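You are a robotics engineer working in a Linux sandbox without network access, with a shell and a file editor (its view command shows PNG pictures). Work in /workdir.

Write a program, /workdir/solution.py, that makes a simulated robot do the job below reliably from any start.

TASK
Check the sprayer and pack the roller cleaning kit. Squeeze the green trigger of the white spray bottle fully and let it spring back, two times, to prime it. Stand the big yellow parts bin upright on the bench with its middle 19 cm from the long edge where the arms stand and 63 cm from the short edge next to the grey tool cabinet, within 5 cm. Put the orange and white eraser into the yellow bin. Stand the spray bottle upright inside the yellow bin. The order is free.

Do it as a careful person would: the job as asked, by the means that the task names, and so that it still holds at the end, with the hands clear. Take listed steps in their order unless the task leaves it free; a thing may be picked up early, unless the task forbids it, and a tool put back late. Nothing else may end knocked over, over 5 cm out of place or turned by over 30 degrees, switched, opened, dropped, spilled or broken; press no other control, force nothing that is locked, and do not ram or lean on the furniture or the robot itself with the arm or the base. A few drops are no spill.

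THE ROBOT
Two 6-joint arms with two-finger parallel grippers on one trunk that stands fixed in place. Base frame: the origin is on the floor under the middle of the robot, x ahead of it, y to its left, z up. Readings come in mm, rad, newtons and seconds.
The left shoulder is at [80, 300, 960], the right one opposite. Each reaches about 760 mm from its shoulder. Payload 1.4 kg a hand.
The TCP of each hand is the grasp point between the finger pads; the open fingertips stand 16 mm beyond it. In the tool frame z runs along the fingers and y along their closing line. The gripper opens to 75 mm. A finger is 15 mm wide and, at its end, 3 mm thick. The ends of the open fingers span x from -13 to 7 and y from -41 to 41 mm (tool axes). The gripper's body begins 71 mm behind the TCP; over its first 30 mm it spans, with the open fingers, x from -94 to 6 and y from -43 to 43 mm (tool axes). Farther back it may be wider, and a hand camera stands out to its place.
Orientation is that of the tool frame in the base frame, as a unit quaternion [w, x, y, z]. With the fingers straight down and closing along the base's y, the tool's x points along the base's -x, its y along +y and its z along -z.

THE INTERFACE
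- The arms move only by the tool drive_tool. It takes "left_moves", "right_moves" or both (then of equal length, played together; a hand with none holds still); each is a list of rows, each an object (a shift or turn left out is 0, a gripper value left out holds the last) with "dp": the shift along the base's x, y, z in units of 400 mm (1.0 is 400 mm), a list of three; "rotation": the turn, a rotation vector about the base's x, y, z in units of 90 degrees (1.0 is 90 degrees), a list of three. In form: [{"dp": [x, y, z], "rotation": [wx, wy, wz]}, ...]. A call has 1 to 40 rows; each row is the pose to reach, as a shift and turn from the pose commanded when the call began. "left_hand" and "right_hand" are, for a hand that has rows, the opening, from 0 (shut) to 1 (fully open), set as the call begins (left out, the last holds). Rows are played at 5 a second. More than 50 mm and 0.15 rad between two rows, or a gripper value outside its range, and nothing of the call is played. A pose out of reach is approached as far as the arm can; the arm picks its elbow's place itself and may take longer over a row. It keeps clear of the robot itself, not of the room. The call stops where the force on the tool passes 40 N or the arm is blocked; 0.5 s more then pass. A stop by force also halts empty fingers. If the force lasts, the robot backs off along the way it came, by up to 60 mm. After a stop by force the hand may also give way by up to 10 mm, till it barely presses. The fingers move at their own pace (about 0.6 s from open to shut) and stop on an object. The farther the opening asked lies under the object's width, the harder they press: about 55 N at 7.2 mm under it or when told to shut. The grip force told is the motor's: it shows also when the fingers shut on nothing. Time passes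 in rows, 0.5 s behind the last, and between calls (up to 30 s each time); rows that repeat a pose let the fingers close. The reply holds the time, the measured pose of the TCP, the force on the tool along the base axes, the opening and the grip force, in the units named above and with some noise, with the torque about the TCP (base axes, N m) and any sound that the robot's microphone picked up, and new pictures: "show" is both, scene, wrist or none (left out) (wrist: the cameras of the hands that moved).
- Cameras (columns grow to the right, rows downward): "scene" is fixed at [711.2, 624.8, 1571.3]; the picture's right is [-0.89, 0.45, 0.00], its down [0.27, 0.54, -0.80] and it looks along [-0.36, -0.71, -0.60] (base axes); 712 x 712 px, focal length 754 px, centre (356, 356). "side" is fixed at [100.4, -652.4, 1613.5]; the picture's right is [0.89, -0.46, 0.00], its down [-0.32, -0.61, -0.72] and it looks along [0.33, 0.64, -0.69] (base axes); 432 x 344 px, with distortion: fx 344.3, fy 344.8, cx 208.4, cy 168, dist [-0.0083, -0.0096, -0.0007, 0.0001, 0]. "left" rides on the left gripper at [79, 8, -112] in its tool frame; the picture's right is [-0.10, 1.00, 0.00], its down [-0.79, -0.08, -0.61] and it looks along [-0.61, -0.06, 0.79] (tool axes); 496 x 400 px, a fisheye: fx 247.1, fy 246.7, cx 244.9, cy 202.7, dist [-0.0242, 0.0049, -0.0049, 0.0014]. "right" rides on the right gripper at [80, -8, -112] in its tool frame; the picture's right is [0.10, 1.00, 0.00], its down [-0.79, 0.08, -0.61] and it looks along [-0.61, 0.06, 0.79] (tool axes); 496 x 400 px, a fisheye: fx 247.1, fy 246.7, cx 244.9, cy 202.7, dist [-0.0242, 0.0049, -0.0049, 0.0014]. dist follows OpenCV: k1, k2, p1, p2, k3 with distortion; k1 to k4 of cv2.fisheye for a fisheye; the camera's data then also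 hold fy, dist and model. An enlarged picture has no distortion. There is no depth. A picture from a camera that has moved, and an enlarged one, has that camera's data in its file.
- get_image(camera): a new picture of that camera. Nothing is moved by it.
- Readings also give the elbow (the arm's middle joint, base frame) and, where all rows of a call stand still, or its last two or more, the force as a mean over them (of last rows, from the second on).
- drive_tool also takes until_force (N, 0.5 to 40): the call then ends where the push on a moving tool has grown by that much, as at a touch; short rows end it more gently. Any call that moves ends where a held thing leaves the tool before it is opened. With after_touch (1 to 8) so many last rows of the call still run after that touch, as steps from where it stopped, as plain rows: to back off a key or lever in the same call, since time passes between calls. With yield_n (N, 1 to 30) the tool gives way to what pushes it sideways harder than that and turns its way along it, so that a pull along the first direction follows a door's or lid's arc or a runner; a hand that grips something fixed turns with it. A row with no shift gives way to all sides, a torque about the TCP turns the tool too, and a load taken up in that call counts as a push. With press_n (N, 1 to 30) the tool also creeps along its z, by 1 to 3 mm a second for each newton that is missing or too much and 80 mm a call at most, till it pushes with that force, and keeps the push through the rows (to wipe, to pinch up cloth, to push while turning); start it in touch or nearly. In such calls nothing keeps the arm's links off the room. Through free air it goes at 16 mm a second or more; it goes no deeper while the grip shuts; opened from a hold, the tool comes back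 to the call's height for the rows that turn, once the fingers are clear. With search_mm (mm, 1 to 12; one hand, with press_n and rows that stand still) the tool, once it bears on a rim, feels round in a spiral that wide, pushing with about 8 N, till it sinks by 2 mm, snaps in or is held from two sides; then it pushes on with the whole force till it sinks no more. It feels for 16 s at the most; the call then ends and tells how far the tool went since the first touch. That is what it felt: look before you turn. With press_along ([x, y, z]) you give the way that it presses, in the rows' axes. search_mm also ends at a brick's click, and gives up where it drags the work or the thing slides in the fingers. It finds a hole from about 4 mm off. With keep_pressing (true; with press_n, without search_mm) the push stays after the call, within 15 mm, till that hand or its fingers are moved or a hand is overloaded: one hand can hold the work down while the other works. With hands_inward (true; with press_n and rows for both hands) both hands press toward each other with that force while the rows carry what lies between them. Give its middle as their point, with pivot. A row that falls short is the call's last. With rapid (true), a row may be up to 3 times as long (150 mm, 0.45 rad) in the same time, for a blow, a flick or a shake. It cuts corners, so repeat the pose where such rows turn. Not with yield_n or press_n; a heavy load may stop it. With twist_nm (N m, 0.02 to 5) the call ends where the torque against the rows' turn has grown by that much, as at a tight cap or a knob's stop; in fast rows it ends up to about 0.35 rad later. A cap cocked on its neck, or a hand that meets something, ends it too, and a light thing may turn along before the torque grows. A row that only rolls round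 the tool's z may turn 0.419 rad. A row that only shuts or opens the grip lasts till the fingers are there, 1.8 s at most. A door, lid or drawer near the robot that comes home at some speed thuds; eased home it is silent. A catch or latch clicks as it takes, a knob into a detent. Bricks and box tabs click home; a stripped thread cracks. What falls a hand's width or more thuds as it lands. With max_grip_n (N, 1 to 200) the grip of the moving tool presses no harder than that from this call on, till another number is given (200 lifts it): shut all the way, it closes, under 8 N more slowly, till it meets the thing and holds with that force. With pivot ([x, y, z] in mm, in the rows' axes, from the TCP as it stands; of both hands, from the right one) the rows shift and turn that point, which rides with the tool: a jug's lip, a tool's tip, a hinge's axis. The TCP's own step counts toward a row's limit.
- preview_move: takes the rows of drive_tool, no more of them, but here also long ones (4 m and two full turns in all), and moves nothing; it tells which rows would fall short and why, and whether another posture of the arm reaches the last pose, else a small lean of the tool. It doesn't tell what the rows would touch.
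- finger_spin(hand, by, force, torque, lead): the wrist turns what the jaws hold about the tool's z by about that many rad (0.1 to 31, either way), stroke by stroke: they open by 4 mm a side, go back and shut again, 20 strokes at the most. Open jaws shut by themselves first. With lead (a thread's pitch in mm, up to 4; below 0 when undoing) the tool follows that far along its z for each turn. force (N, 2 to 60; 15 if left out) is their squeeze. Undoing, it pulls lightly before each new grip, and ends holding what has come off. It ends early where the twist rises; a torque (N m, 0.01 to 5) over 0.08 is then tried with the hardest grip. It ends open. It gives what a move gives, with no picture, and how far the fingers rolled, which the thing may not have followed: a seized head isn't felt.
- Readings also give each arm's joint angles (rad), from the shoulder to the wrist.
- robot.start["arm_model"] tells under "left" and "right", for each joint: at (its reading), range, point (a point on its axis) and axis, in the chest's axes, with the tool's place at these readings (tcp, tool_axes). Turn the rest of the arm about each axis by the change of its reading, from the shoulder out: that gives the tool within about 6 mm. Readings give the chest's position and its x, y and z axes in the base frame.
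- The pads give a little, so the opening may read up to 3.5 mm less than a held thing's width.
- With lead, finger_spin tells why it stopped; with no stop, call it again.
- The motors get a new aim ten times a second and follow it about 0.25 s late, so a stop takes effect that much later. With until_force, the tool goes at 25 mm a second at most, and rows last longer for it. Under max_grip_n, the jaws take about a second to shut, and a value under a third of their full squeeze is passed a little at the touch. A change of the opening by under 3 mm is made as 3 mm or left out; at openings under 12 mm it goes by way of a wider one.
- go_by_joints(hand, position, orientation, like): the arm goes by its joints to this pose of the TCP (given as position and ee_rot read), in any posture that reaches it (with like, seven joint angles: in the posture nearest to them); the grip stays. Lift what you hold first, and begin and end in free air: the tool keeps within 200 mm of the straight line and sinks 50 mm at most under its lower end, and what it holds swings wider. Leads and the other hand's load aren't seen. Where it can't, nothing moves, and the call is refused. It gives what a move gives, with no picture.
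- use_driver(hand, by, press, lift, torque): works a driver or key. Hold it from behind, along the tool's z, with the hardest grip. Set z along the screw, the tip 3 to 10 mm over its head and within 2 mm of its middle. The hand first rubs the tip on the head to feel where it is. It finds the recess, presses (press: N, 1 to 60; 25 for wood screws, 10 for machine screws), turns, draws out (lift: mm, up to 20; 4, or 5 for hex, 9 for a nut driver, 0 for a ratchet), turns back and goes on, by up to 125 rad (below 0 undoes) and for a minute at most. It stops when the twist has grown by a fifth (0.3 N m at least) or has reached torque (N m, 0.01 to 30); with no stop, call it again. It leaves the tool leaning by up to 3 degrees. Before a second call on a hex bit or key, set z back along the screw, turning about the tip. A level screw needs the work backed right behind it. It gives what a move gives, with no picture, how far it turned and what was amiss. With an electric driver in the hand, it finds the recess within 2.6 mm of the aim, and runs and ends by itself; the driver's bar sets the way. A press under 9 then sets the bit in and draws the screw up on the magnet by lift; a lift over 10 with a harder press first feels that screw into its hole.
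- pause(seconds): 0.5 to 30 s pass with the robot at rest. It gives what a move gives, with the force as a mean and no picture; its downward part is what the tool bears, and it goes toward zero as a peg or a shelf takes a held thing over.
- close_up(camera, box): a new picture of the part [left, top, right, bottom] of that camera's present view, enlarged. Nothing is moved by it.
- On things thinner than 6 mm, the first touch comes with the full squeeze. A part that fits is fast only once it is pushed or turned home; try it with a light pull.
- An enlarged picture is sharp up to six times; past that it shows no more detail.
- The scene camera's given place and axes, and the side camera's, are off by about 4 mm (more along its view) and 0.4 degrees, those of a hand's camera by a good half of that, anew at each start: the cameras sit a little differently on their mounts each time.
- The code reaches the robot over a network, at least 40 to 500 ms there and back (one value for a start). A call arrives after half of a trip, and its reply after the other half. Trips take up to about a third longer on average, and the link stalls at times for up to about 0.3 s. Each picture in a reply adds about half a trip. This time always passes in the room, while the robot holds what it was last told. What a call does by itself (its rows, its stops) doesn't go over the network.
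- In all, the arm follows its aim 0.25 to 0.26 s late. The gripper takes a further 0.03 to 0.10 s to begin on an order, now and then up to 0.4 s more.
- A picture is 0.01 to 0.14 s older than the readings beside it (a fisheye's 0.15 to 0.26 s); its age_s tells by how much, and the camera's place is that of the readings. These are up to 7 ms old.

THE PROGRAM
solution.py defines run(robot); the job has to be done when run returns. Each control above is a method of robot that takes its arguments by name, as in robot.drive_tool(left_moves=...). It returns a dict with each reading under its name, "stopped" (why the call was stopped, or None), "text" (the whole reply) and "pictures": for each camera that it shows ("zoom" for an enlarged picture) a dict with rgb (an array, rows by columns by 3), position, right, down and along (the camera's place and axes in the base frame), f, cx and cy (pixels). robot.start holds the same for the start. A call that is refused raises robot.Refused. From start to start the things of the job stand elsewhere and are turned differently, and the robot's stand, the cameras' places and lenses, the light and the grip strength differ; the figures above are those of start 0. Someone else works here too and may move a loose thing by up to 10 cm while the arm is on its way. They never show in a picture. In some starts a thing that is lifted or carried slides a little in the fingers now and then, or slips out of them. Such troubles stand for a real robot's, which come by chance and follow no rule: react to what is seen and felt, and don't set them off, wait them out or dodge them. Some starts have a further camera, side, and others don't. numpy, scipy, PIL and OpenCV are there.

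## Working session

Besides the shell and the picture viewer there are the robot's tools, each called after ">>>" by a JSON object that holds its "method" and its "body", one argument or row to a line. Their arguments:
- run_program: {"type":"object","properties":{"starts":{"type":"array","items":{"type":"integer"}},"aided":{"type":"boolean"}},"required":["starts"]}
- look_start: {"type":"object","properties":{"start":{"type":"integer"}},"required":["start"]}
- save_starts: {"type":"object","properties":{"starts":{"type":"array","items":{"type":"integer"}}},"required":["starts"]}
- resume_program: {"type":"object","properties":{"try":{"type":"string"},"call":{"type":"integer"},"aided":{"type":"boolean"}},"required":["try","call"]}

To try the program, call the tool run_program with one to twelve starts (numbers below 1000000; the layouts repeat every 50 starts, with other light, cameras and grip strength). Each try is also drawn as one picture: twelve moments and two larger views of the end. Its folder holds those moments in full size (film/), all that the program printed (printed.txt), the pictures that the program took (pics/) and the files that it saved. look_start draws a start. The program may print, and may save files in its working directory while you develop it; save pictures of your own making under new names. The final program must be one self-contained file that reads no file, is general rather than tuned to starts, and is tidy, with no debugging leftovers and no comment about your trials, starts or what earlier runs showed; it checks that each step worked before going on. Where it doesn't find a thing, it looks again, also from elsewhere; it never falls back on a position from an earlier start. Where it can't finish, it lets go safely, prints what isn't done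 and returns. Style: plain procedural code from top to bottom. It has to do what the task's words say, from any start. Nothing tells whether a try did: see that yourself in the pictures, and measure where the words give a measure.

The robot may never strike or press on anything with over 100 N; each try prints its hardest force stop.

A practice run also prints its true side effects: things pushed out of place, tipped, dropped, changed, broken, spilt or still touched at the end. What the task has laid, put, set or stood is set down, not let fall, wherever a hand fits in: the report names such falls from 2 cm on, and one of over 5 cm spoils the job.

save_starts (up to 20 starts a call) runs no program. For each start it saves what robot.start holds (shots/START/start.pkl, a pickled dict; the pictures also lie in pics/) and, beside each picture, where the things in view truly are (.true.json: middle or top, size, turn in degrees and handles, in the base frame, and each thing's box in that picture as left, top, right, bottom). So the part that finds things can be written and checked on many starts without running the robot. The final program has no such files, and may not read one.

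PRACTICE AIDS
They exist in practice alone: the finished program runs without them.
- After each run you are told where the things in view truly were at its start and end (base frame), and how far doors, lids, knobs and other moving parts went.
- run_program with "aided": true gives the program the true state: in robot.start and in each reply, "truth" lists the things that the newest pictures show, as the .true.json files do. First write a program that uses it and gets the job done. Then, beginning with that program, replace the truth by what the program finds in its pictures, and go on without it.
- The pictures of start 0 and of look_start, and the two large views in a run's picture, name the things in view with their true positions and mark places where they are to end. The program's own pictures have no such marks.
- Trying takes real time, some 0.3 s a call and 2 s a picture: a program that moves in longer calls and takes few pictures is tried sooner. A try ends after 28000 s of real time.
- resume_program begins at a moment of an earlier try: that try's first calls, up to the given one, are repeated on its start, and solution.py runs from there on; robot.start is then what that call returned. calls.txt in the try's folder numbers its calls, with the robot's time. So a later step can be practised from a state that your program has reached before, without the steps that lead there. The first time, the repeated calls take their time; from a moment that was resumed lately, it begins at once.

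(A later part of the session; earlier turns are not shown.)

```bash
cd /workdir && cat src/p3_vision.py
```

```text
# ---------------------------------------------------------------- pictures

def make_view(picture, tool=None, opening=75.0):
    """A picture with its camera's axes, its colour scores (over 0 on the colour) and the hand in it."""
    view = dict(picture)
    view["axes"] = Rotation.from_matrix(np.array([picture[k] for k in ("right", "down", "along")])).as_matrix()
    view["position"] = np.array(picture["position"], float)
    view["tool"] = tool
    view["hand"] = None if tool is None else hand_model(opening)
    rgb = view["smooth"] = cv2.GaussianBlur(picture["rgb"].astype(np.float32), (0, 0), 0.8) + 6
    red, yellow = np.log(rgb[..., 0] / rgb[..., 1]), np.log(rgb[..., 1] / rgb[..., 2])
    view["yellow"] = np.minimum.reduce([yellow - 0.53, 2 * (0.43 - red), 2 * (red + 0.02)])
    view["orange"] = np.minimum(red - 0.38, yellow - 0.25)
    view["green"] = np.minimum.reduce([0.5 * yellow - red - 0.15, -2 * red - 0.04, 2 * yellow - 0.06])
    view["warmth"] = red + yellow
    view["wood"] = np.minimum.reduce([red + yellow - 0.23, 2 * (0.52 - yellow), 2 * (0.36 - red), 2 * yellow - red])
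    return view


def lens(view, radius):
    """Radial distortion: of the angle for a fisheye, else of its tangent."""
    k = view.get("dist")
    if k is None:
        return radius
    terms = k if view.get("model") == "fisheye" else (k[0], k[1], k[4])
    return radius * (1 + sum(term * radius ** (2 * n + 2) for n, term in enumerate(terms)))


def project(view, points):
    """Pixels (column, row) of points; far outside the picture for points behind the camera."""
    local = (np.asarray(points, float) - view["position"]) @ view["axes"].T
    angle = np.arctan2(np.linalg.norm(local[..., :2], axis=-1), local[..., 2])[..., None]
    radius = np.minimum(angle, 1.4) if view.get("model") == "fisheye" else np.tan(np.minimum(angle, 1.1))
    offset = unit(local[..., :2]) * lens(view, radius)
    return offset * [view["f"], view.get("fy", view["f"])] + [view["cx"] - 0.5, view["cy"] - 0.5]


def sight(view, pixels):
    """Unit rays through pixels."""
    offset = (np.asarray(pixels, float) - [view["cx"] - 0.5, view["cy"] - 0.5]) / [view["f"], view.get("fy", view["f"])]
    seen = np.linalg.norm(offset, axis=-1, keepdims=True)
    radius = seen.copy()
    for _ in range(5):
        radius += seen - lens(view, radius)
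    angle = radius if view.get("model") == "fisheye" else np.arctan(radius)
    return np.concatenate([unit(offset) * np.sin(angle), np.cos(angle)], axis=-1) @ view["axes"]


def on_level(view, pixels, z):
    """Where the rays through pixels meet the height z; far away where they do not."""
    rays = sight(view, pixels)
    reach = (z - view["position"][2]) / np.where(np.abs(rays[..., 2:]) < 1e-6, 1e-6, rays[..., 2:])
    return view["position"] + rays * np.where(reach > 0, reach, 1e5)


def in_sight(view, pixels, distance):
    """Which pixels lie in the picture and show that distance without the own hand in front."""
    height, width = view["rgb"].shape[:2]
    clear = (pixels > 1).all(1) & (pixels < [width - 2, height - 2]).all(1)
    if view.get("model") == "fisheye":
        clear &= np.linalg.norm(pixels - [view["cx"], view["cy"]], axis=1) < 1.04 * view["f"]
    if view["hand"] is not None:
        origin = apply(np.linalg.inv(view["tool"]), view["position"])
        clear &= cast(view["hand"], origin, sight(view, pixels) @ view["tool"][:3, :3])[1] >= distance
    return clear


def sample(image, pixels):
    return cv2.remap(image, pixels[..., 0].astype(np.float32), pixels[..., 1].astype(np.float32),
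                     cv2.INTER_LINEAR, borderMode=cv2.BORDER_REPLICATE)


def pixel_size(view, point):
    return np.linalg.norm(point - view["position"]) / view["f"]


# ---------------------------------------------------------------- fitting a model to pictures

def render(view, model, pose, pixels):
    origin = apply(np.linalg.inv(pose), view["position"])
    return cast(model, origin, sight(view, pixels) @ pose[:3, :3])


def pixel_grid(centre, step, half_count):
    offsets = np.arange(-half_count, half_count + 1) * step
    return np.stack(np.meshgrid(offsets + centre[0], offsets + centre[1]), axis=-1)


def overlap(view, model, pose):
    """Samples of the colour in both model and picture, in the model alone, and in the picture alone."""
    middle = apply(pose, model["middle"])
    step = 1.2 * model["radius"] / pixel_size(view, middle) / 35
    grid = pixel_grid(project(view, middle), step, 35)
    paint, distance = render(view, model, pose, grid.reshape(-1, 2))
    distance = np.where(paint < 0, np.linalg.norm(middle - view["position"]), distance)
    usable = in_sight(view, grid.reshape(-1, 2), distance) & (paint != 2)
    seen = sample(view[model["colour"]], grid).ravel() > 0
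    near = cv2.dilate((paint == 1).reshape(71, 71).astype(np.uint8), np.ones((13, 13))).ravel() > 0
    tinted = sample(view["warmth"], grid).ravel() > 0.3
    return np.array([(usable & seen & (paint == 1)).sum(),
                     (usable & ~seen & (paint == 1)).sum() + 0.3 * (usable & tinted & (paint == 0)).sum(),
                     (usable & seen & near & (paint != 1)).sum()])


def agreement(view, model, pose):
    """From 0 to 1: how well the model at this pose covers its colour in the picture."""
    both, missing, extra = overlap(view, model, pose)
    return both / (both + missing + extra + 5)


def outline(view, model, pose):
    """Visible points on the border of the model's colour, with the picture's direction out of it."""
    origin = apply(np.linalg.inv(pose), view["position"])
    points, tangents, first, second = model["edges"].transpose(1, 0, 2)
    facing = np.minimum(((points - origin) * first).sum(1), ((points - origin) * second).sum(1)) < 0
    points, tangents = points[facing], tangents[facing]
    across = unit(np.cross(tangents, points - origin))
    distance = np.linalg.norm(points - origin, axis=1)
    paint_a, reach_a = cast(model, origin, unit(points - 0.04 * across - origin))
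    paint_b, reach_b = cast(model, origin, unit(points + 0.04 * across - origin))
    border = ((paint_a == 1) != (paint_b == 1)) & (paint_a != 2) & (paint_b != 2)
    border &= np.minimum(reach_a, reach_b) > distance - 1.5
    pixels = project(view, apply(pose, points))
    border &= in_sight(view, pixels, distance)
    along = unit(project(view, apply(pose, points + 0.1 * tangents)) - pixels)
    normals = np.c_[along[:, 1], -along[:, 0]]
    outward = project(view, apply(pose, points + across * np.where(paint_a == 1, 0.1, -0.1)[:, None])) - pixels
    normals *= np.sign((outward * normals).sum(1))[:, None]
    return points[border], pixels[border], normals[border]


def border_offsets(score, pixels, normals, reach):
    """How far along each normal the colour's nearest border lies; nan where there is none."""
    steps = np.linspace(-reach, reach, 2 * int(min(40, reach * 1.5) + 2) + 1)
    values = sample(score, pixels[:, None] + steps[:, None] * normals[:, None])
    falls = (values[:, :-1] > 0) & (values[:, 1:] <= 0)
    places = steps[:-1] + (steps[1] - steps[0]) * values[:, :-1] / np.maximum(values[:, :-1] - values[:, 1:], 1e-6)
    places = np.where(falls, places, np.inf)
    nearest = places[np.arange(len(places)), np.abs(places).argmin(1)]
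    return np.where(np.isfinite(nearest), nearest, np.nan)


def contrast_offsets(rgb, pixels, normals, reach):
    """How far along each normal the sharpest change of the picture lies; nan where there is none."""
    steps = np.linspace(-reach, reach, 26)
    values = sample(rgb, pixels[:, None] + steps[:, None] * normals[:, None])
    change = np.linalg.norm(np.diff(values, axis=1), axis=2)
    weight = np.maximum(change - 0.7 * change.max(1, keepdims=True), 0) + 1e-9
    places = (weight * (steps[1:] + steps[:-1]) / 2).sum(1) / weight.sum(1)
    return np.where(change.sum(1) > 18, places, np.nan)


def nudged(pose, change, about):
    """The pose shifted by change[:3] and turned by change[3:] about a point of the thing."""
    axes = turn(change[3:]) @ pose[:3, :3]
    return make_pose(apply(pose, about) + change[:3] - axes @ about, axes)


def refine(view, model, pose, prior, leeway, reach):
    """Pull the model's outline onto the colour's border, from reach mm off, then onto the sharp edges.

    leeway holds how far the three shifts and three turns are expected to differ from prior.
    """
    about = model["middle"]
    passes = [(reach * part, False) for part in (1, 1, 0.7, 0.5, 0.3, 0.2)] + [(2.2, True), (1.6, True), (1.2, True)]
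    for span, sharp in passes:
        points, pixels, normals = outline(view, model, pose)
        if len(points) < 8:
            break
        size = pixel_size(view, apply(pose, about))
        span = max(span / size, 2.5)
        gaps = (contrast_offsets(view["smooth"], pixels, normals, span) if sharp
                else border_offsets(view[model["colour"]], pixels, normals, span))
        slopes = np.array([((project(view, apply(nudged(pose, change, about), points)) - pixels) * normals).sum(1)
                           for change in 0.1 * np.eye(6)]).T / 0.1
        noise = 1.5 * max(1.0, 0.01 * model["radius"] / size) * np.hypot(1, gaps / (0.3 * span))
        found = np.isfinite(gaps)
        drift = np.r_[apply(prior, about) - apply(pose, about), turn_vector(prior[:3, :3] @ pose[:3, :3].T)]
        change = np.linalg.lstsq(np.vstack([(slopes / noise[:, None])[found], np.diag(1 / np.array(leeway))]),
                                 np.r_[(gaps / noise)[found], drift / leeway], rcond=None)[0]
        pose = nudged(pose, change, about)
    return pose


def best_shift(view, model, pose):
    """Slide the model's picture over the colour. Gives the match (0 to 1) and the pose moved to it."""
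    middle = apply(pose, model["middle"])
    centre = project(view, middle)
    step = 1.2 * model["radius"] / pixel_size(view, middle) / 18
    paint = render(view, model, pose, pixel_grid(centre, step, 18).reshape(-1, 2))[0].reshape(37, 37)
    shape = (paint == 1).astype(np.float32)
    around = cv2.dilate(shape, np.ones((7, 7))) * (paint != 2)
    seen = (sample(view[model["colour"]], pixel_grid(centre, step, 32)) > 0).astype(np.float32)
    both = cv2.matchTemplate(seen, shape, cv2.TM_CCORR)
    match = both / (shape.sum() + cv2.matchTemplate(seen, around.astype(np.float32), cv2.TM_CCORR) - both + 1)
    row, column = np.unravel_index(match.argmax(), match.shape)
    pixel = centre + step * np.array([column - 14, row - 14])
    if view["tool"] is None:
        spot = on_level(view, pixel, middle[2])
    else:
        spot = view["position"] + sight(view, pixel) * np.linalg.norm(middle - view["position"])
    return match.max(), shifted(pose, spot - middle)


def within_work_area(point):
    return 200 < point[0] < 900 and abs(point[1]) < 800


def spots_behind(view, pixel, z):
    """Places at about the height z that a pixel may show: a nearly level ray allows several."""
    ray = sight(view, pixel)
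    if abs(ray[2]) > 0.35:
        return [on_level(view, pixel, z)]
    return [view["position"] + ray * reach for reach in 120 * 1.25 ** np.arange(12)
            if abs(view["position"][2] + ray[2] * reach - z) < 20 + 0.1 * reach]


def guesses(view, model, rests):
    """Rough poses, best first, from the patches of the model's colour. rests: the ways it can rest."""
    mask = cv2.morphologyEx((view[model["colour"]] > 0).astype(np.uint8), cv2.MORPH_OPEN, np.ones((2, 2)))
    _, _, stats, centres = cv2.connectedComponentsWithStats(mask)
    patches = [k for k in np.argsort(-stats[:, 4]) if k > 0 and stats[k, 4] >= 10][:10]
    found = []
    for rest in rests:
        middle, tried = apply(rest, model["middle"]), []
        for patch in patches:
            for spot in spots_behind(view, centres[patch], middle[2]):
                area = stats[patch, 4] * (pixel_size(view, spot) / model["radius"]) ** 2
                if not within_work_area(spot) or not 0.08 < area < 5 or any(
                        np.linalg.norm(spot - other) < 0.4 * model["radius"] for other in tried):
                    continue
                tried.append(spot)
                for yaw in range(0, 360, 15):
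                    pose = make_pose([0, 0, 0], turn(UP * yaw)) @ rest
                    found.append(best_shift(view, model, shifted(pose, spot - apply(pose, model["middle"]))))
    return [pose for match, pose in sorted(found, key=lambda item: -item[0]) if match > 0.2]


def fit(view, model, guess, tilt=3.0, spin=30.0):
    """The pose near a guess that explains the picture best, and how well (0 to 1).

    In a hand's picture a resting thing may seem raised and tilted, as the hand is not quite where it is read.
    """
    leeway = [40, 40, 0.3, 0.1, 0.1, spin] if view["tool"] is None else [40, 40, 15, tilt, tilt, spin]
    pose = refine(view, model, guess, guess, leeway, 0.25 * model["radius"])
    return pose, agreement(view, model, pose)


def reversed_pose(model, pose):
    """The same thing turned end for end about the middle of its colour."""
    return nudged(pose, np.array([0, 0, 0, 0, 0, 180.0]), model["middle"])


def search(view, model, rests):
    """The pose anywhere in the picture that explains it best, and how well (0 to 1)."""
    tried, fits = [], [(None, 0.0)]
    for guess in guesses(view, model, rests):
        if len(tried) < 5 and not any(alike(model, guess, other, 0.5 * model["radius"], 40) for other in tried):
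            tried.append(guess)
            fits.append(fit(view, model, guess))
    best = max(fits, key=lambda item: item[1])
    if best[0] is not None:
        fits.append(fit(view, model, reversed_pose(model, best[0])))
    return max(fits, key=lambda item: item[1])


def alike(model, first, second, distance, angle):
    return (np.linalg.norm(apply(first, model["middle"]) - apply(second, model["middle"])) < distance
            and np.linalg.norm(turn_vector(first[:3, :3] @ second[:3, :3].T)) < angle)
```

```bash
cd /workdir && cat src/p4_arm.py src/p5_look.py
```

```text
# ---------------------------------------------------------------- arms

JOINTS = [0, 1, 3, 4, 5, 6]
STIFFNESS_NM = np.array([80.0, 80.0, 80.0, 10.0, 10.0, 10.0])
DROOP = 3.0
HAND_BALLS = np.array([(79, 0, -112, 24), (45, 0, -112, 10), (-43, 0, -100, 36), (-43, 0, -135, 36),
                       (-43, 0, -170, 36), (-100, 0, -167, 42)]
                      + [(x, y, -68, 20) for x in (-80, -42, -6) for y in (-38, 0, 38)], float)


class Failed(Exception):
    """A step could not be done."""


def joints_now(cell, hand):
    return np.array(cell["now"][hand + "_joint angles"])[JOINTS]


def tool_now(cell, hand):
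    w, x, y, z = cell["now"][hand + "_ee_rot"]
    return make_pose(cell["now"][hand + "_position"], Rotation.from_quat([x, y, z, w]).as_matrix())


def opening_now(cell, hand):
    return cell["now"][hand + "_opening"]


def read_arm(start, hand):
    model = start["arm_model"][hand]
    chest = make_pose(start["chest position"], np.array(start["chest axes"]).T)
    return {"at": np.array(model["at"])[JOINTS], "range": np.array(model["range"])[JOINTS],
            "points": apply(chest, np.array(model["point"])[JOINTS]),
            "axes": unit(np.array(model["axis"])[JOINTS]) @ chest[:3, :3].T,
            "tool": chest @ make_pose(model["tcp"], Rotation.from_matrix(np.array(model["tool_axes"]).T).as_matrix())}


def forward(arm, joints):
    """The tool's pose at these joint angles, with each joint's place and axis."""
    moved, points, axes = np.eye(4), [], []
    turns = Rotation.from_rotvec(arm["axes"] * (joints - arm["at"])[:, None]).as_matrix()
    for point, axis, rotation in zip(arm["points"], arm["axes"], turns):
        points.append(apply(moved, point))
        axes.append(moved[:3, :3] @ axis)
        moved = moved @ make_pose(point - rotation @ point, rotation)
    return moved @ arm["tool"], np.array(points), np.array(axes)


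def inverse(arm, target, joints=None):
    """Joint angles that reach the target, and the room left: degrees to a stop or mm to full stretch (-1: none)."""
    low, high = arm["range"].T
    if joints is None:
        swing = np.radians(heading(target[:3, 3] - arm["points"][0])) * arm["axes"][0, 2]
        joints = np.array([swing, 0.3, 1.5, 0.3, 1.57, 0.0])
    for _ in range(30):
        tool, points, axes = forward(arm, joints)
        error = np.r_[target[:3, 3] - tool[:3, 3], 3.5 * turn_vector(target[:3, :3] @ tool[:3, :3].T)]
        if np.linalg.norm(error) < 0.5:
            upper, lower, span = np.linalg.norm(points[[2, 3, 3]] - points[[1, 2, 1]], axis=1)
            return joints, min(np.degrees(np.minimum(joints - low, high - joints).min()), upper + lower - span)
        slopes = np.vstack([np.cross(axes, tool[:3, 3] - points).T, 200 * axes.T])
        change = slopes.T @ np.linalg.solve(slopes @ slopes.T + 100 * np.eye(6), error)
        joints = np.clip(joints + change / max(1.0, np.abs(change).max() / 0.5), low, high)
    return joints, -1.0


def clearance(arm, joints, obstacles):
    """The least gap of hand and forearm (fingers aside) from the bench and from (model, pose) obstacles."""
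    tool, points, _ = forward(arm, joints)
    centres = np.vstack([apply(tool, HAND_BALLS[:, :3]), np.linspace(points[2], points[3], 6)])
    radii = np.r_[HAND_BALLS[:, 3], [38] * 5, 46]
    gaps = [centres[:, 2] - BENCH_Z] + [distance_to(model, pose, centres) for model, pose in obstacles]
    return float((np.min(gaps, axis=0) - radii).min())


def ease(arm, poses, obstacles=()):
    """How much room a run of poses leaves, at the joints' stops and at obstacles: under 0 it is not possible."""
    joints, least = None, np.inf
    for pose in poses:
        joints, slack = inverse(arm, pose, joints)
        least = min(least, slack, clearance(arm, joints, obstacles))
        if slack < 0:
            break
    return least


def between(first, second, part):
    change = turn_vector(second[:3, :3] @ first[:3, :3].T)
    return make_pose(first[:3, 3] + part * (second - first)[:3, 3], turn(part * change) @ first[:3, :3])


def spaced(poses, step):
    """Rows along a run of poses: at most step mm apart, gathering and losing speed smoothly."""
    lengths = [max(np.linalg.norm((b - a)[:3, 3]) / step, 1e-6,
                   np.linalg.norm(turn_vector(b[:3, :3] @ a[:3, :3].T)) / min(7.0, 0.25 * step))
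               for a, b in zip(poses, poses[1:])]
    marks = np.r_[0, np.cumsum(lengths)]
    count = int(np.ceil(marks[-1])) + 2 if marks[-1] > 0.5 else 1
    speeds = np.minimum(1.0, np.minimum(np.arange(1, count + 1), np.arange(count, 0, -1)) / 3)
    places = np.interp(np.cumsum(speeds) / speeds.sum() * marks[-1], marks, np.arange(len(poses)))
    index = np.minimum(places.astype(int), len(poses) - 2)
    return [between(poses[k], poses[k + 1], place - k) for k, place in zip(index, places)]


def braced(arm, pose, load_n):
    """The pose to command so that the soft arm holds this pose under a load."""
    if load_n == 0:
        return pose
    joints = inverse(arm, pose)[0]
    tool, points, axes = forward(arm, joints)
    torques = np.cross(axes, tool[:3, 3] - points)[:, 2] * load_n / 1000
    return forward(arm, joints + torques / STIFFNESS_NM)[0] @ np.linalg.inv(tool) @ pose


def play(cell, hand, rows, loads_n):
    """Play rows, each braced for its load. Raises Failed if the robot stops short."""
    arm = cell["arms"][hand]
    origin = braced(arm, tool_now(cell, hand), cell["loads"][hand])
    goal = rows[-1]  #DBG
    rows = [braced(arm, row, load) for row, load in zip(rows, loads_n)]
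    rows.append(rows[-1])
    cell["loads"][hand] = loads_n[-1]
    while rows:
        batch, rows = rows[:40], rows[40:]
        moves = [{"dp": ((row - origin)[:3, 3] / 400).tolist(),
                  "rotation": (turn_vector(row[:3, :3] @ origin[:3, :3].T) / 90).tolist()} for row in batch]
        cell["now"] = cell["robot"].drive_tool(**{hand + "_moves": moves})
        origin = batch[-1]
        note_move(cell, hand, goal, moves[-1])  #DBG
        if cell["now"]["stopped"]:
            cell["loads"][hand] = 0.0
            raise Failed(f"the {hand} arm was {cell['now']['stopped']}")


def go(cell, hand, poses, step=35.0, within=None):
    """Move the tool through the poses; with within, correct until the readings are that near to the last."""
    for _ in range(6 if within else 1):
        rows = spaced([tool_now(cell, hand)] + list(poses), step)
        play(cell, hand, rows, [cell["loads"][hand]] * len(rows))
        poses = poses[-1:]
        if within and near(tool_now(cell, hand), poses[0], within):
            break


def bear(cell, hand, load_n):
    """Take up a load, or hand it over to what is under it, without moving."""
    play(cell, hand, [tool_now(cell, hand)] * 8, np.linspace(cell["loads"][hand], load_n, 9)[1:])


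def set_fingers(cell, hand, opening, rows=5):
    """Open or shut the fingers with the arm at rest. Gives the opening that they come to."""
    cell["now"] = cell["robot"].drive_tool(**{hand + "_moves": [{"dp": [0, 0, 0]}] * rows,
                                              hand + "_hand": opening / 75})
    note_move(cell, hand, None, None)  #DBG
    return opening_now(cell, hand)


def tucked(cell, hand, azimuth=0.0, dip=55.0, height=210.0, reach=235.0):
    """A pose with the hand drawn back toward its shoulder, clear of all that stands on the bench."""
    foot = cell["arms"][hand]["points"][0] * [1, 1, 0]
    return make_pose(foot + reach * direction(azimuth) + UP * (BENCH_Z + height), hand_axes(azimuth, dip))


def tuck(cell, hand):
    travel(cell, hand, tucked(cell, hand, bearing(cell, hand, cell["goal"][:3, 3])))


def bearing(cell, hand, point):
    return heading(point - cell["arms"][hand]["points"][0])


def obstacles_but(cell, *names):
    return [(MODELS[name], pose) for name, pose in cell["places"].items() if name not in names + ("eraser",)]


def travel(cell, hand, target, step=40.0, within=None):
    """Go to a pose by the joints, straight or by way of the tucked pose, whichever keeps clear of things."""
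    arm, obstacles = cell["arms"][hand], obstacles_but(cell)
    start, (end, slack) = joints_now(cell, hand), inverse(arm, target)
    if slack < 0:
        raise Failed(f"a pose is out of the {hand} arm's reach")
    here, there = (inverse(arm, tucked(cell, hand, bearing(cell, hand, pose[:3, 3])))[0]
                   for pose in (tool_now(cell, hand), target))
    routes = []
    for detour, stations in enumerate(([start, end], [start, there, end], [start, here, there, end])):
        route = np.vstack([np.linspace(a, b, 11)[1:] for a, b in zip(stations, stations[1:])])
        poses = [forward(arm, joints)[0] for joints in route]
        gaps = [clearance(arm, joints, obstacles) for joints in route]
        for pose in poses:
            tips = apply(pose, [(0, -40, 10), (0, 40, 10), (-30, -45, -25), (-30, 45, -25)])
            gaps += [tips[:, 2].min() - BENCH_Z] + [distance_to(*obstacle, tips).min() for obstacle in obstacles]
        routes.append((min(min(gaps), 35) - 4 * detour, poses))
    go(cell, hand, max(routes, key=lambda route: route[0])[1][:-1] + [target], step, within)


# ---------------------------------------------------------------- looking

def view_of(cell, camera, picture):
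    if camera not in cell["arms"]:
        return make_view(picture)
    tool = tool_now(cell, camera)
    view = make_view(picture, tool, opening_now(cell, camera))
    view["position"] += tool[:3, :3] @ cell["mounts"][camera]
    return view


def look(cell, camera):
    reply = cell["robot"].get_image(camera=camera)
    note_picture(cell, camera, reply)  #DBG
    return view_of(cell, camera, reply["pictures"][camera])


def look_closely(cell, camera, point, radius):
    """An enlarged picture of the room round a point; the plain one where that point is not in view."""
    lens_data = view_of(cell, camera, cell["robot"].start["pictures"][camera])
    if camera in cell["arms"]:
        moved = tool_now(cell, camera) @ np.linalg.inv(cell["first_tools"][camera])
        lens_data["position"] = apply(moved, cell["robot"].start["pictures"][camera]["position"])
        lens_data["axes"] = lens_data["axes"] @ moved[:3, :3].T
    size = np.array(lens_data["rgb"].shape[1::-1])
    centre = project(lens_data, point)
    half = np.clip(radius / pixel_size(lens_data, point) * size / size[1], size / 14, size / 3)
    if (centre < 0).any() or (centre > size).any():
        return look(cell, camera)
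    centre = np.clip(centre, half, size - half)
    reply = cell["robot"].close_up(camera=camera, box=[int(edge) for edge in np.r_[centre - half, centre + half]])
    note_picture(cell, camera, reply)  #DBG
    return view_of(cell, camera, reply["pictures"]["zoom"])


def measure_mount(cell, hand):
    """Find how the hand's camera truly sits, from where it shows the open fingertips against the wall."""
    tool = tool_now(cell, hand)
    view = look_closely(cell, hand, apply(tool, [7, 0, 10]), 48)
    ahead, across = np.meshgrid(np.arange(30, -10, -0.2), np.arange(-55, 55, 0.2), indexing="ij")
    flat = np.stack([np.full_like(ahead, 7.0), across, ahead], axis=-1)
    grey = sample(view["smooth"].mean(2), project(view, apply(tool, flat)))
    dark = grey < (np.percentile(grey, 2) + np.median(grey)) / 2
    patches = cv2.connectedComponents(dark.astype(np.uint8))[1]
    camera = apply(np.linalg.inv(tool), view["position"])
    rows, gaps = [], []
    for side in (-1, 1):
        roots = patches[-1][dark[-1] & (np.abs(across[-1] - side * 39) < 10)]
        if len(roots) == 0:
            return False
        finger = patches == np.bincount(roots).argmax()
        front = ahead[finger].max()
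        seen = np.array([7.0, across[finger & (ahead > front - 1.5)].mean(), front])
        ray = unit(seen - camera)
        rows.append(np.eye(3) - np.outer(ray, ray))
        gaps.append(rows[-1] @ (np.array([7.0, side * (opening_now(cell, hand) / 2 + 1.2), 14.5]) - camera))
    offset = np.linalg.lstsq(np.vstack(rows), np.concatenate(gaps), rcond=None)[0]
    note('mount', offset)  #DBG
    if np.linalg.norm(offset) > 14:
        return False
    cell["mounts"][hand] = cell["mounts"][hand] + offset
    return True


def edge_points(view, lines):
    """Where scan lines on the bench's plane, which run from outside inward, first pass onto the wood."""
    pixels = project(view, lines)
    usable = in_sight(view, pixels.reshape(-1, 2), 1e4).reshape(pixels.shape[:2])
    wood = sample(view["wood"], pixels) > 0
    plain = ~wood & (sample(view["yellow"], pixels) < 0)
    inside, outside = (np.lib.stride_tricks.sliding_window_view(part & usable, 9, axis=1).all(2)
                       for part in (wood, plain))
    first = inside & (np.cumsum(inside, axis=1) == 1)
    return lines[:, 9:-8][outside[:, :-9] & first[:, 9:]]


def straight_line(points, along):
    """The line, within 15 degrees of along, that most points lie on: a point, its direction, their number."""
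    best = np.zeros(len(points), bool)
    for azimuth in heading(along) + np.arange(-15, 15.1, 0.5):
        offsets = points @ direction(azimuth + 90)
        near = np.abs(offsets[:, None] - offsets) < 4
        if len(points) and near.sum(1).max() > best.sum():
            best = near[near.sum(1).argmax()]
    if best.sum() < 8:
        return None
    middle = points[best].mean(0)
    way = np.linalg.svd(points[best] - middle)[2][0]
    return middle, way * np.sign(way @ along), best.sum()


def long_edge_in(view):
    """The bench's edge toward the robot. From outside the wood ends at the lower rim of the top."""
    x, y = np.meshgrid(np.arange(200, 600, 2.0), np.arange(-800, 800, 8.0))
    line = straight_line(edge_points(view, np.stack([x, y, np.full_like(x, BENCH_Z)], axis=-1)), direction(90))
    if line is None or (line[0] - view["position"]) @ np.cross(line[1], UP) < 0:
        return line
    return on_level(view, project(view, line[0]), BENCH_Z - BENCH_TOP) + UP * BENCH_TOP, line[1], line[2]


def short_edge_in(view, bench):
    """A point of the bench's right-hand end. bench: a pose on the long edge with x across the bench."""
    y, x = np.meshgrid(np.arange(-1000, -400, 2.0), np.arange(20, 260, 4.0))
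    line = straight_line(edge_points(view, apply(bench, np.stack([x, y, 0 * x], axis=-1))), bench[:3, 0])
    if line is None:
        return None
    near = view["position"] if view["tool"] is None else view["tool"][:3, 3]
    return line[0] + line[1] * ((near - line[0]) @ line[1])


def spot_with(cell, camera, name):
    """Search one camera's picture for a thing and confirm it in an enlargement. Gives its pose or None."""
    model, rests = MODELS[name], [make_pose(UP * BENCH_Z)]
    view = look(cell, camera)
    pose, score = search(view, model, rests)
    if score > 0.3 and name != "bin":
        view = look_closely(cell, camera, apply(pose, model["middle"]), 2.0 * model["radius"])
        pose, score = max(search(view, model, rests), fit(view, model, pose), key=lambda item: item[1])
    note_fit(cell, name, view, pose, score)  #DBG
    if score < 0.7:
        return None
    return pose if view["tool"] is None else upright(pose, view["tool"][:3, 3])


def locate(cell, name):
    """Find a thing: with the fixed cameras, and failing that with the hands' cameras from several places."""
    lookouts = [(camera, None, None) for camera in cell["fixed cameras"]]
    lookouts += [(hand, side * azimuth, dip) for azimuth in (-15, -45, 20)
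                 for hand, side in (("left", 1), ("right", -1)) for dip in ([20] if name == "sprayer" else [60])]
    for camera, azimuth, dip in lookouts:
        if azimuth is not None:
            travel(cell, camera, tucked(cell, camera, azimuth, dip, 240))
        pose = spot_with(cell, camera, name)
        if pose is not None:
            cell["places"][name] = pose
            return pose
    raise Failed(f"the {name} was not found")


def see_from_hand(cell, hand, name, expected, tilt=3.0, reach=60.0):
    """The pose of a thing near where it is expected, as the hand's camera and readings have it."""
    model, spin = MODELS[name], 4.0 if name == "sprayer" else 15.0
    if name == "bin":
        view = look(cell, hand)
    else:
        view = look_closely(cell, hand, apply(expected, model["middle"]), 1.7 * model["radius"] + 0.3 * reach)
    pose, score = fit(view, model, expected, tilt, spin)
    if score < 0.85:
        pose, score = max((pose, score), fit(view, model, best_shift(view, model, expected)[1], tilt, spin),
                          key=lambda item: item[1])
    note_fit(cell, name, view, pose, score)  #DBG
    if score < 0.68 or not alike(model, pose, expected, reach, 20):
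        raise Failed(f"the {name} is not where it was seen")
    return pose


def aim(tool, seen, grip):
    """The readings at which the tool stands at grip (a pose in the thing's frame), the thing being upright.

    A thing that seems to lean shows how the hand is turned against its readings; the way to it is turned back.
    """
    return make_pose((upright(seen, tool[:3, 3]) @ grip)[:3, 3], (seen @ grip)[:3, :3])


def home_in(cell, hand, name, grip, stops):
    """Close in on a grip along the fingers, looking and correcting at each stop (mm short of it, mm allowed).

    Gives the readings at which the tool will be at the grip, and notes where the thing stands.
    """
    tool = tool_now(cell, hand)
    seen = see_from_hand(cell, hand, name, cell["places"][name])
    for short, allowed in stops:
        waiting = backed(grip, short)
        for _ in range(3):
            target = aim(tool, seen, waiting)
            note('  home_in', short, 'off', (np.linalg.inv(tool) @ target)[:3, 3], turn_vector((np.linalg.inv(tool) @ target)[:3, :3]))  #DBG
            if near(tool, target, allowed):
                break
            go(cell, hand, [target], 18, allowed)
            tool = tool_now(cell, hand)
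            seen = see_from_hand(cell, hand, name, target @ np.linalg.inv(waiting), 1.0, 25)
    cell["places"][name] = upright(seen, tool[:3, 3])
    return aim(tool, seen, grip)
```

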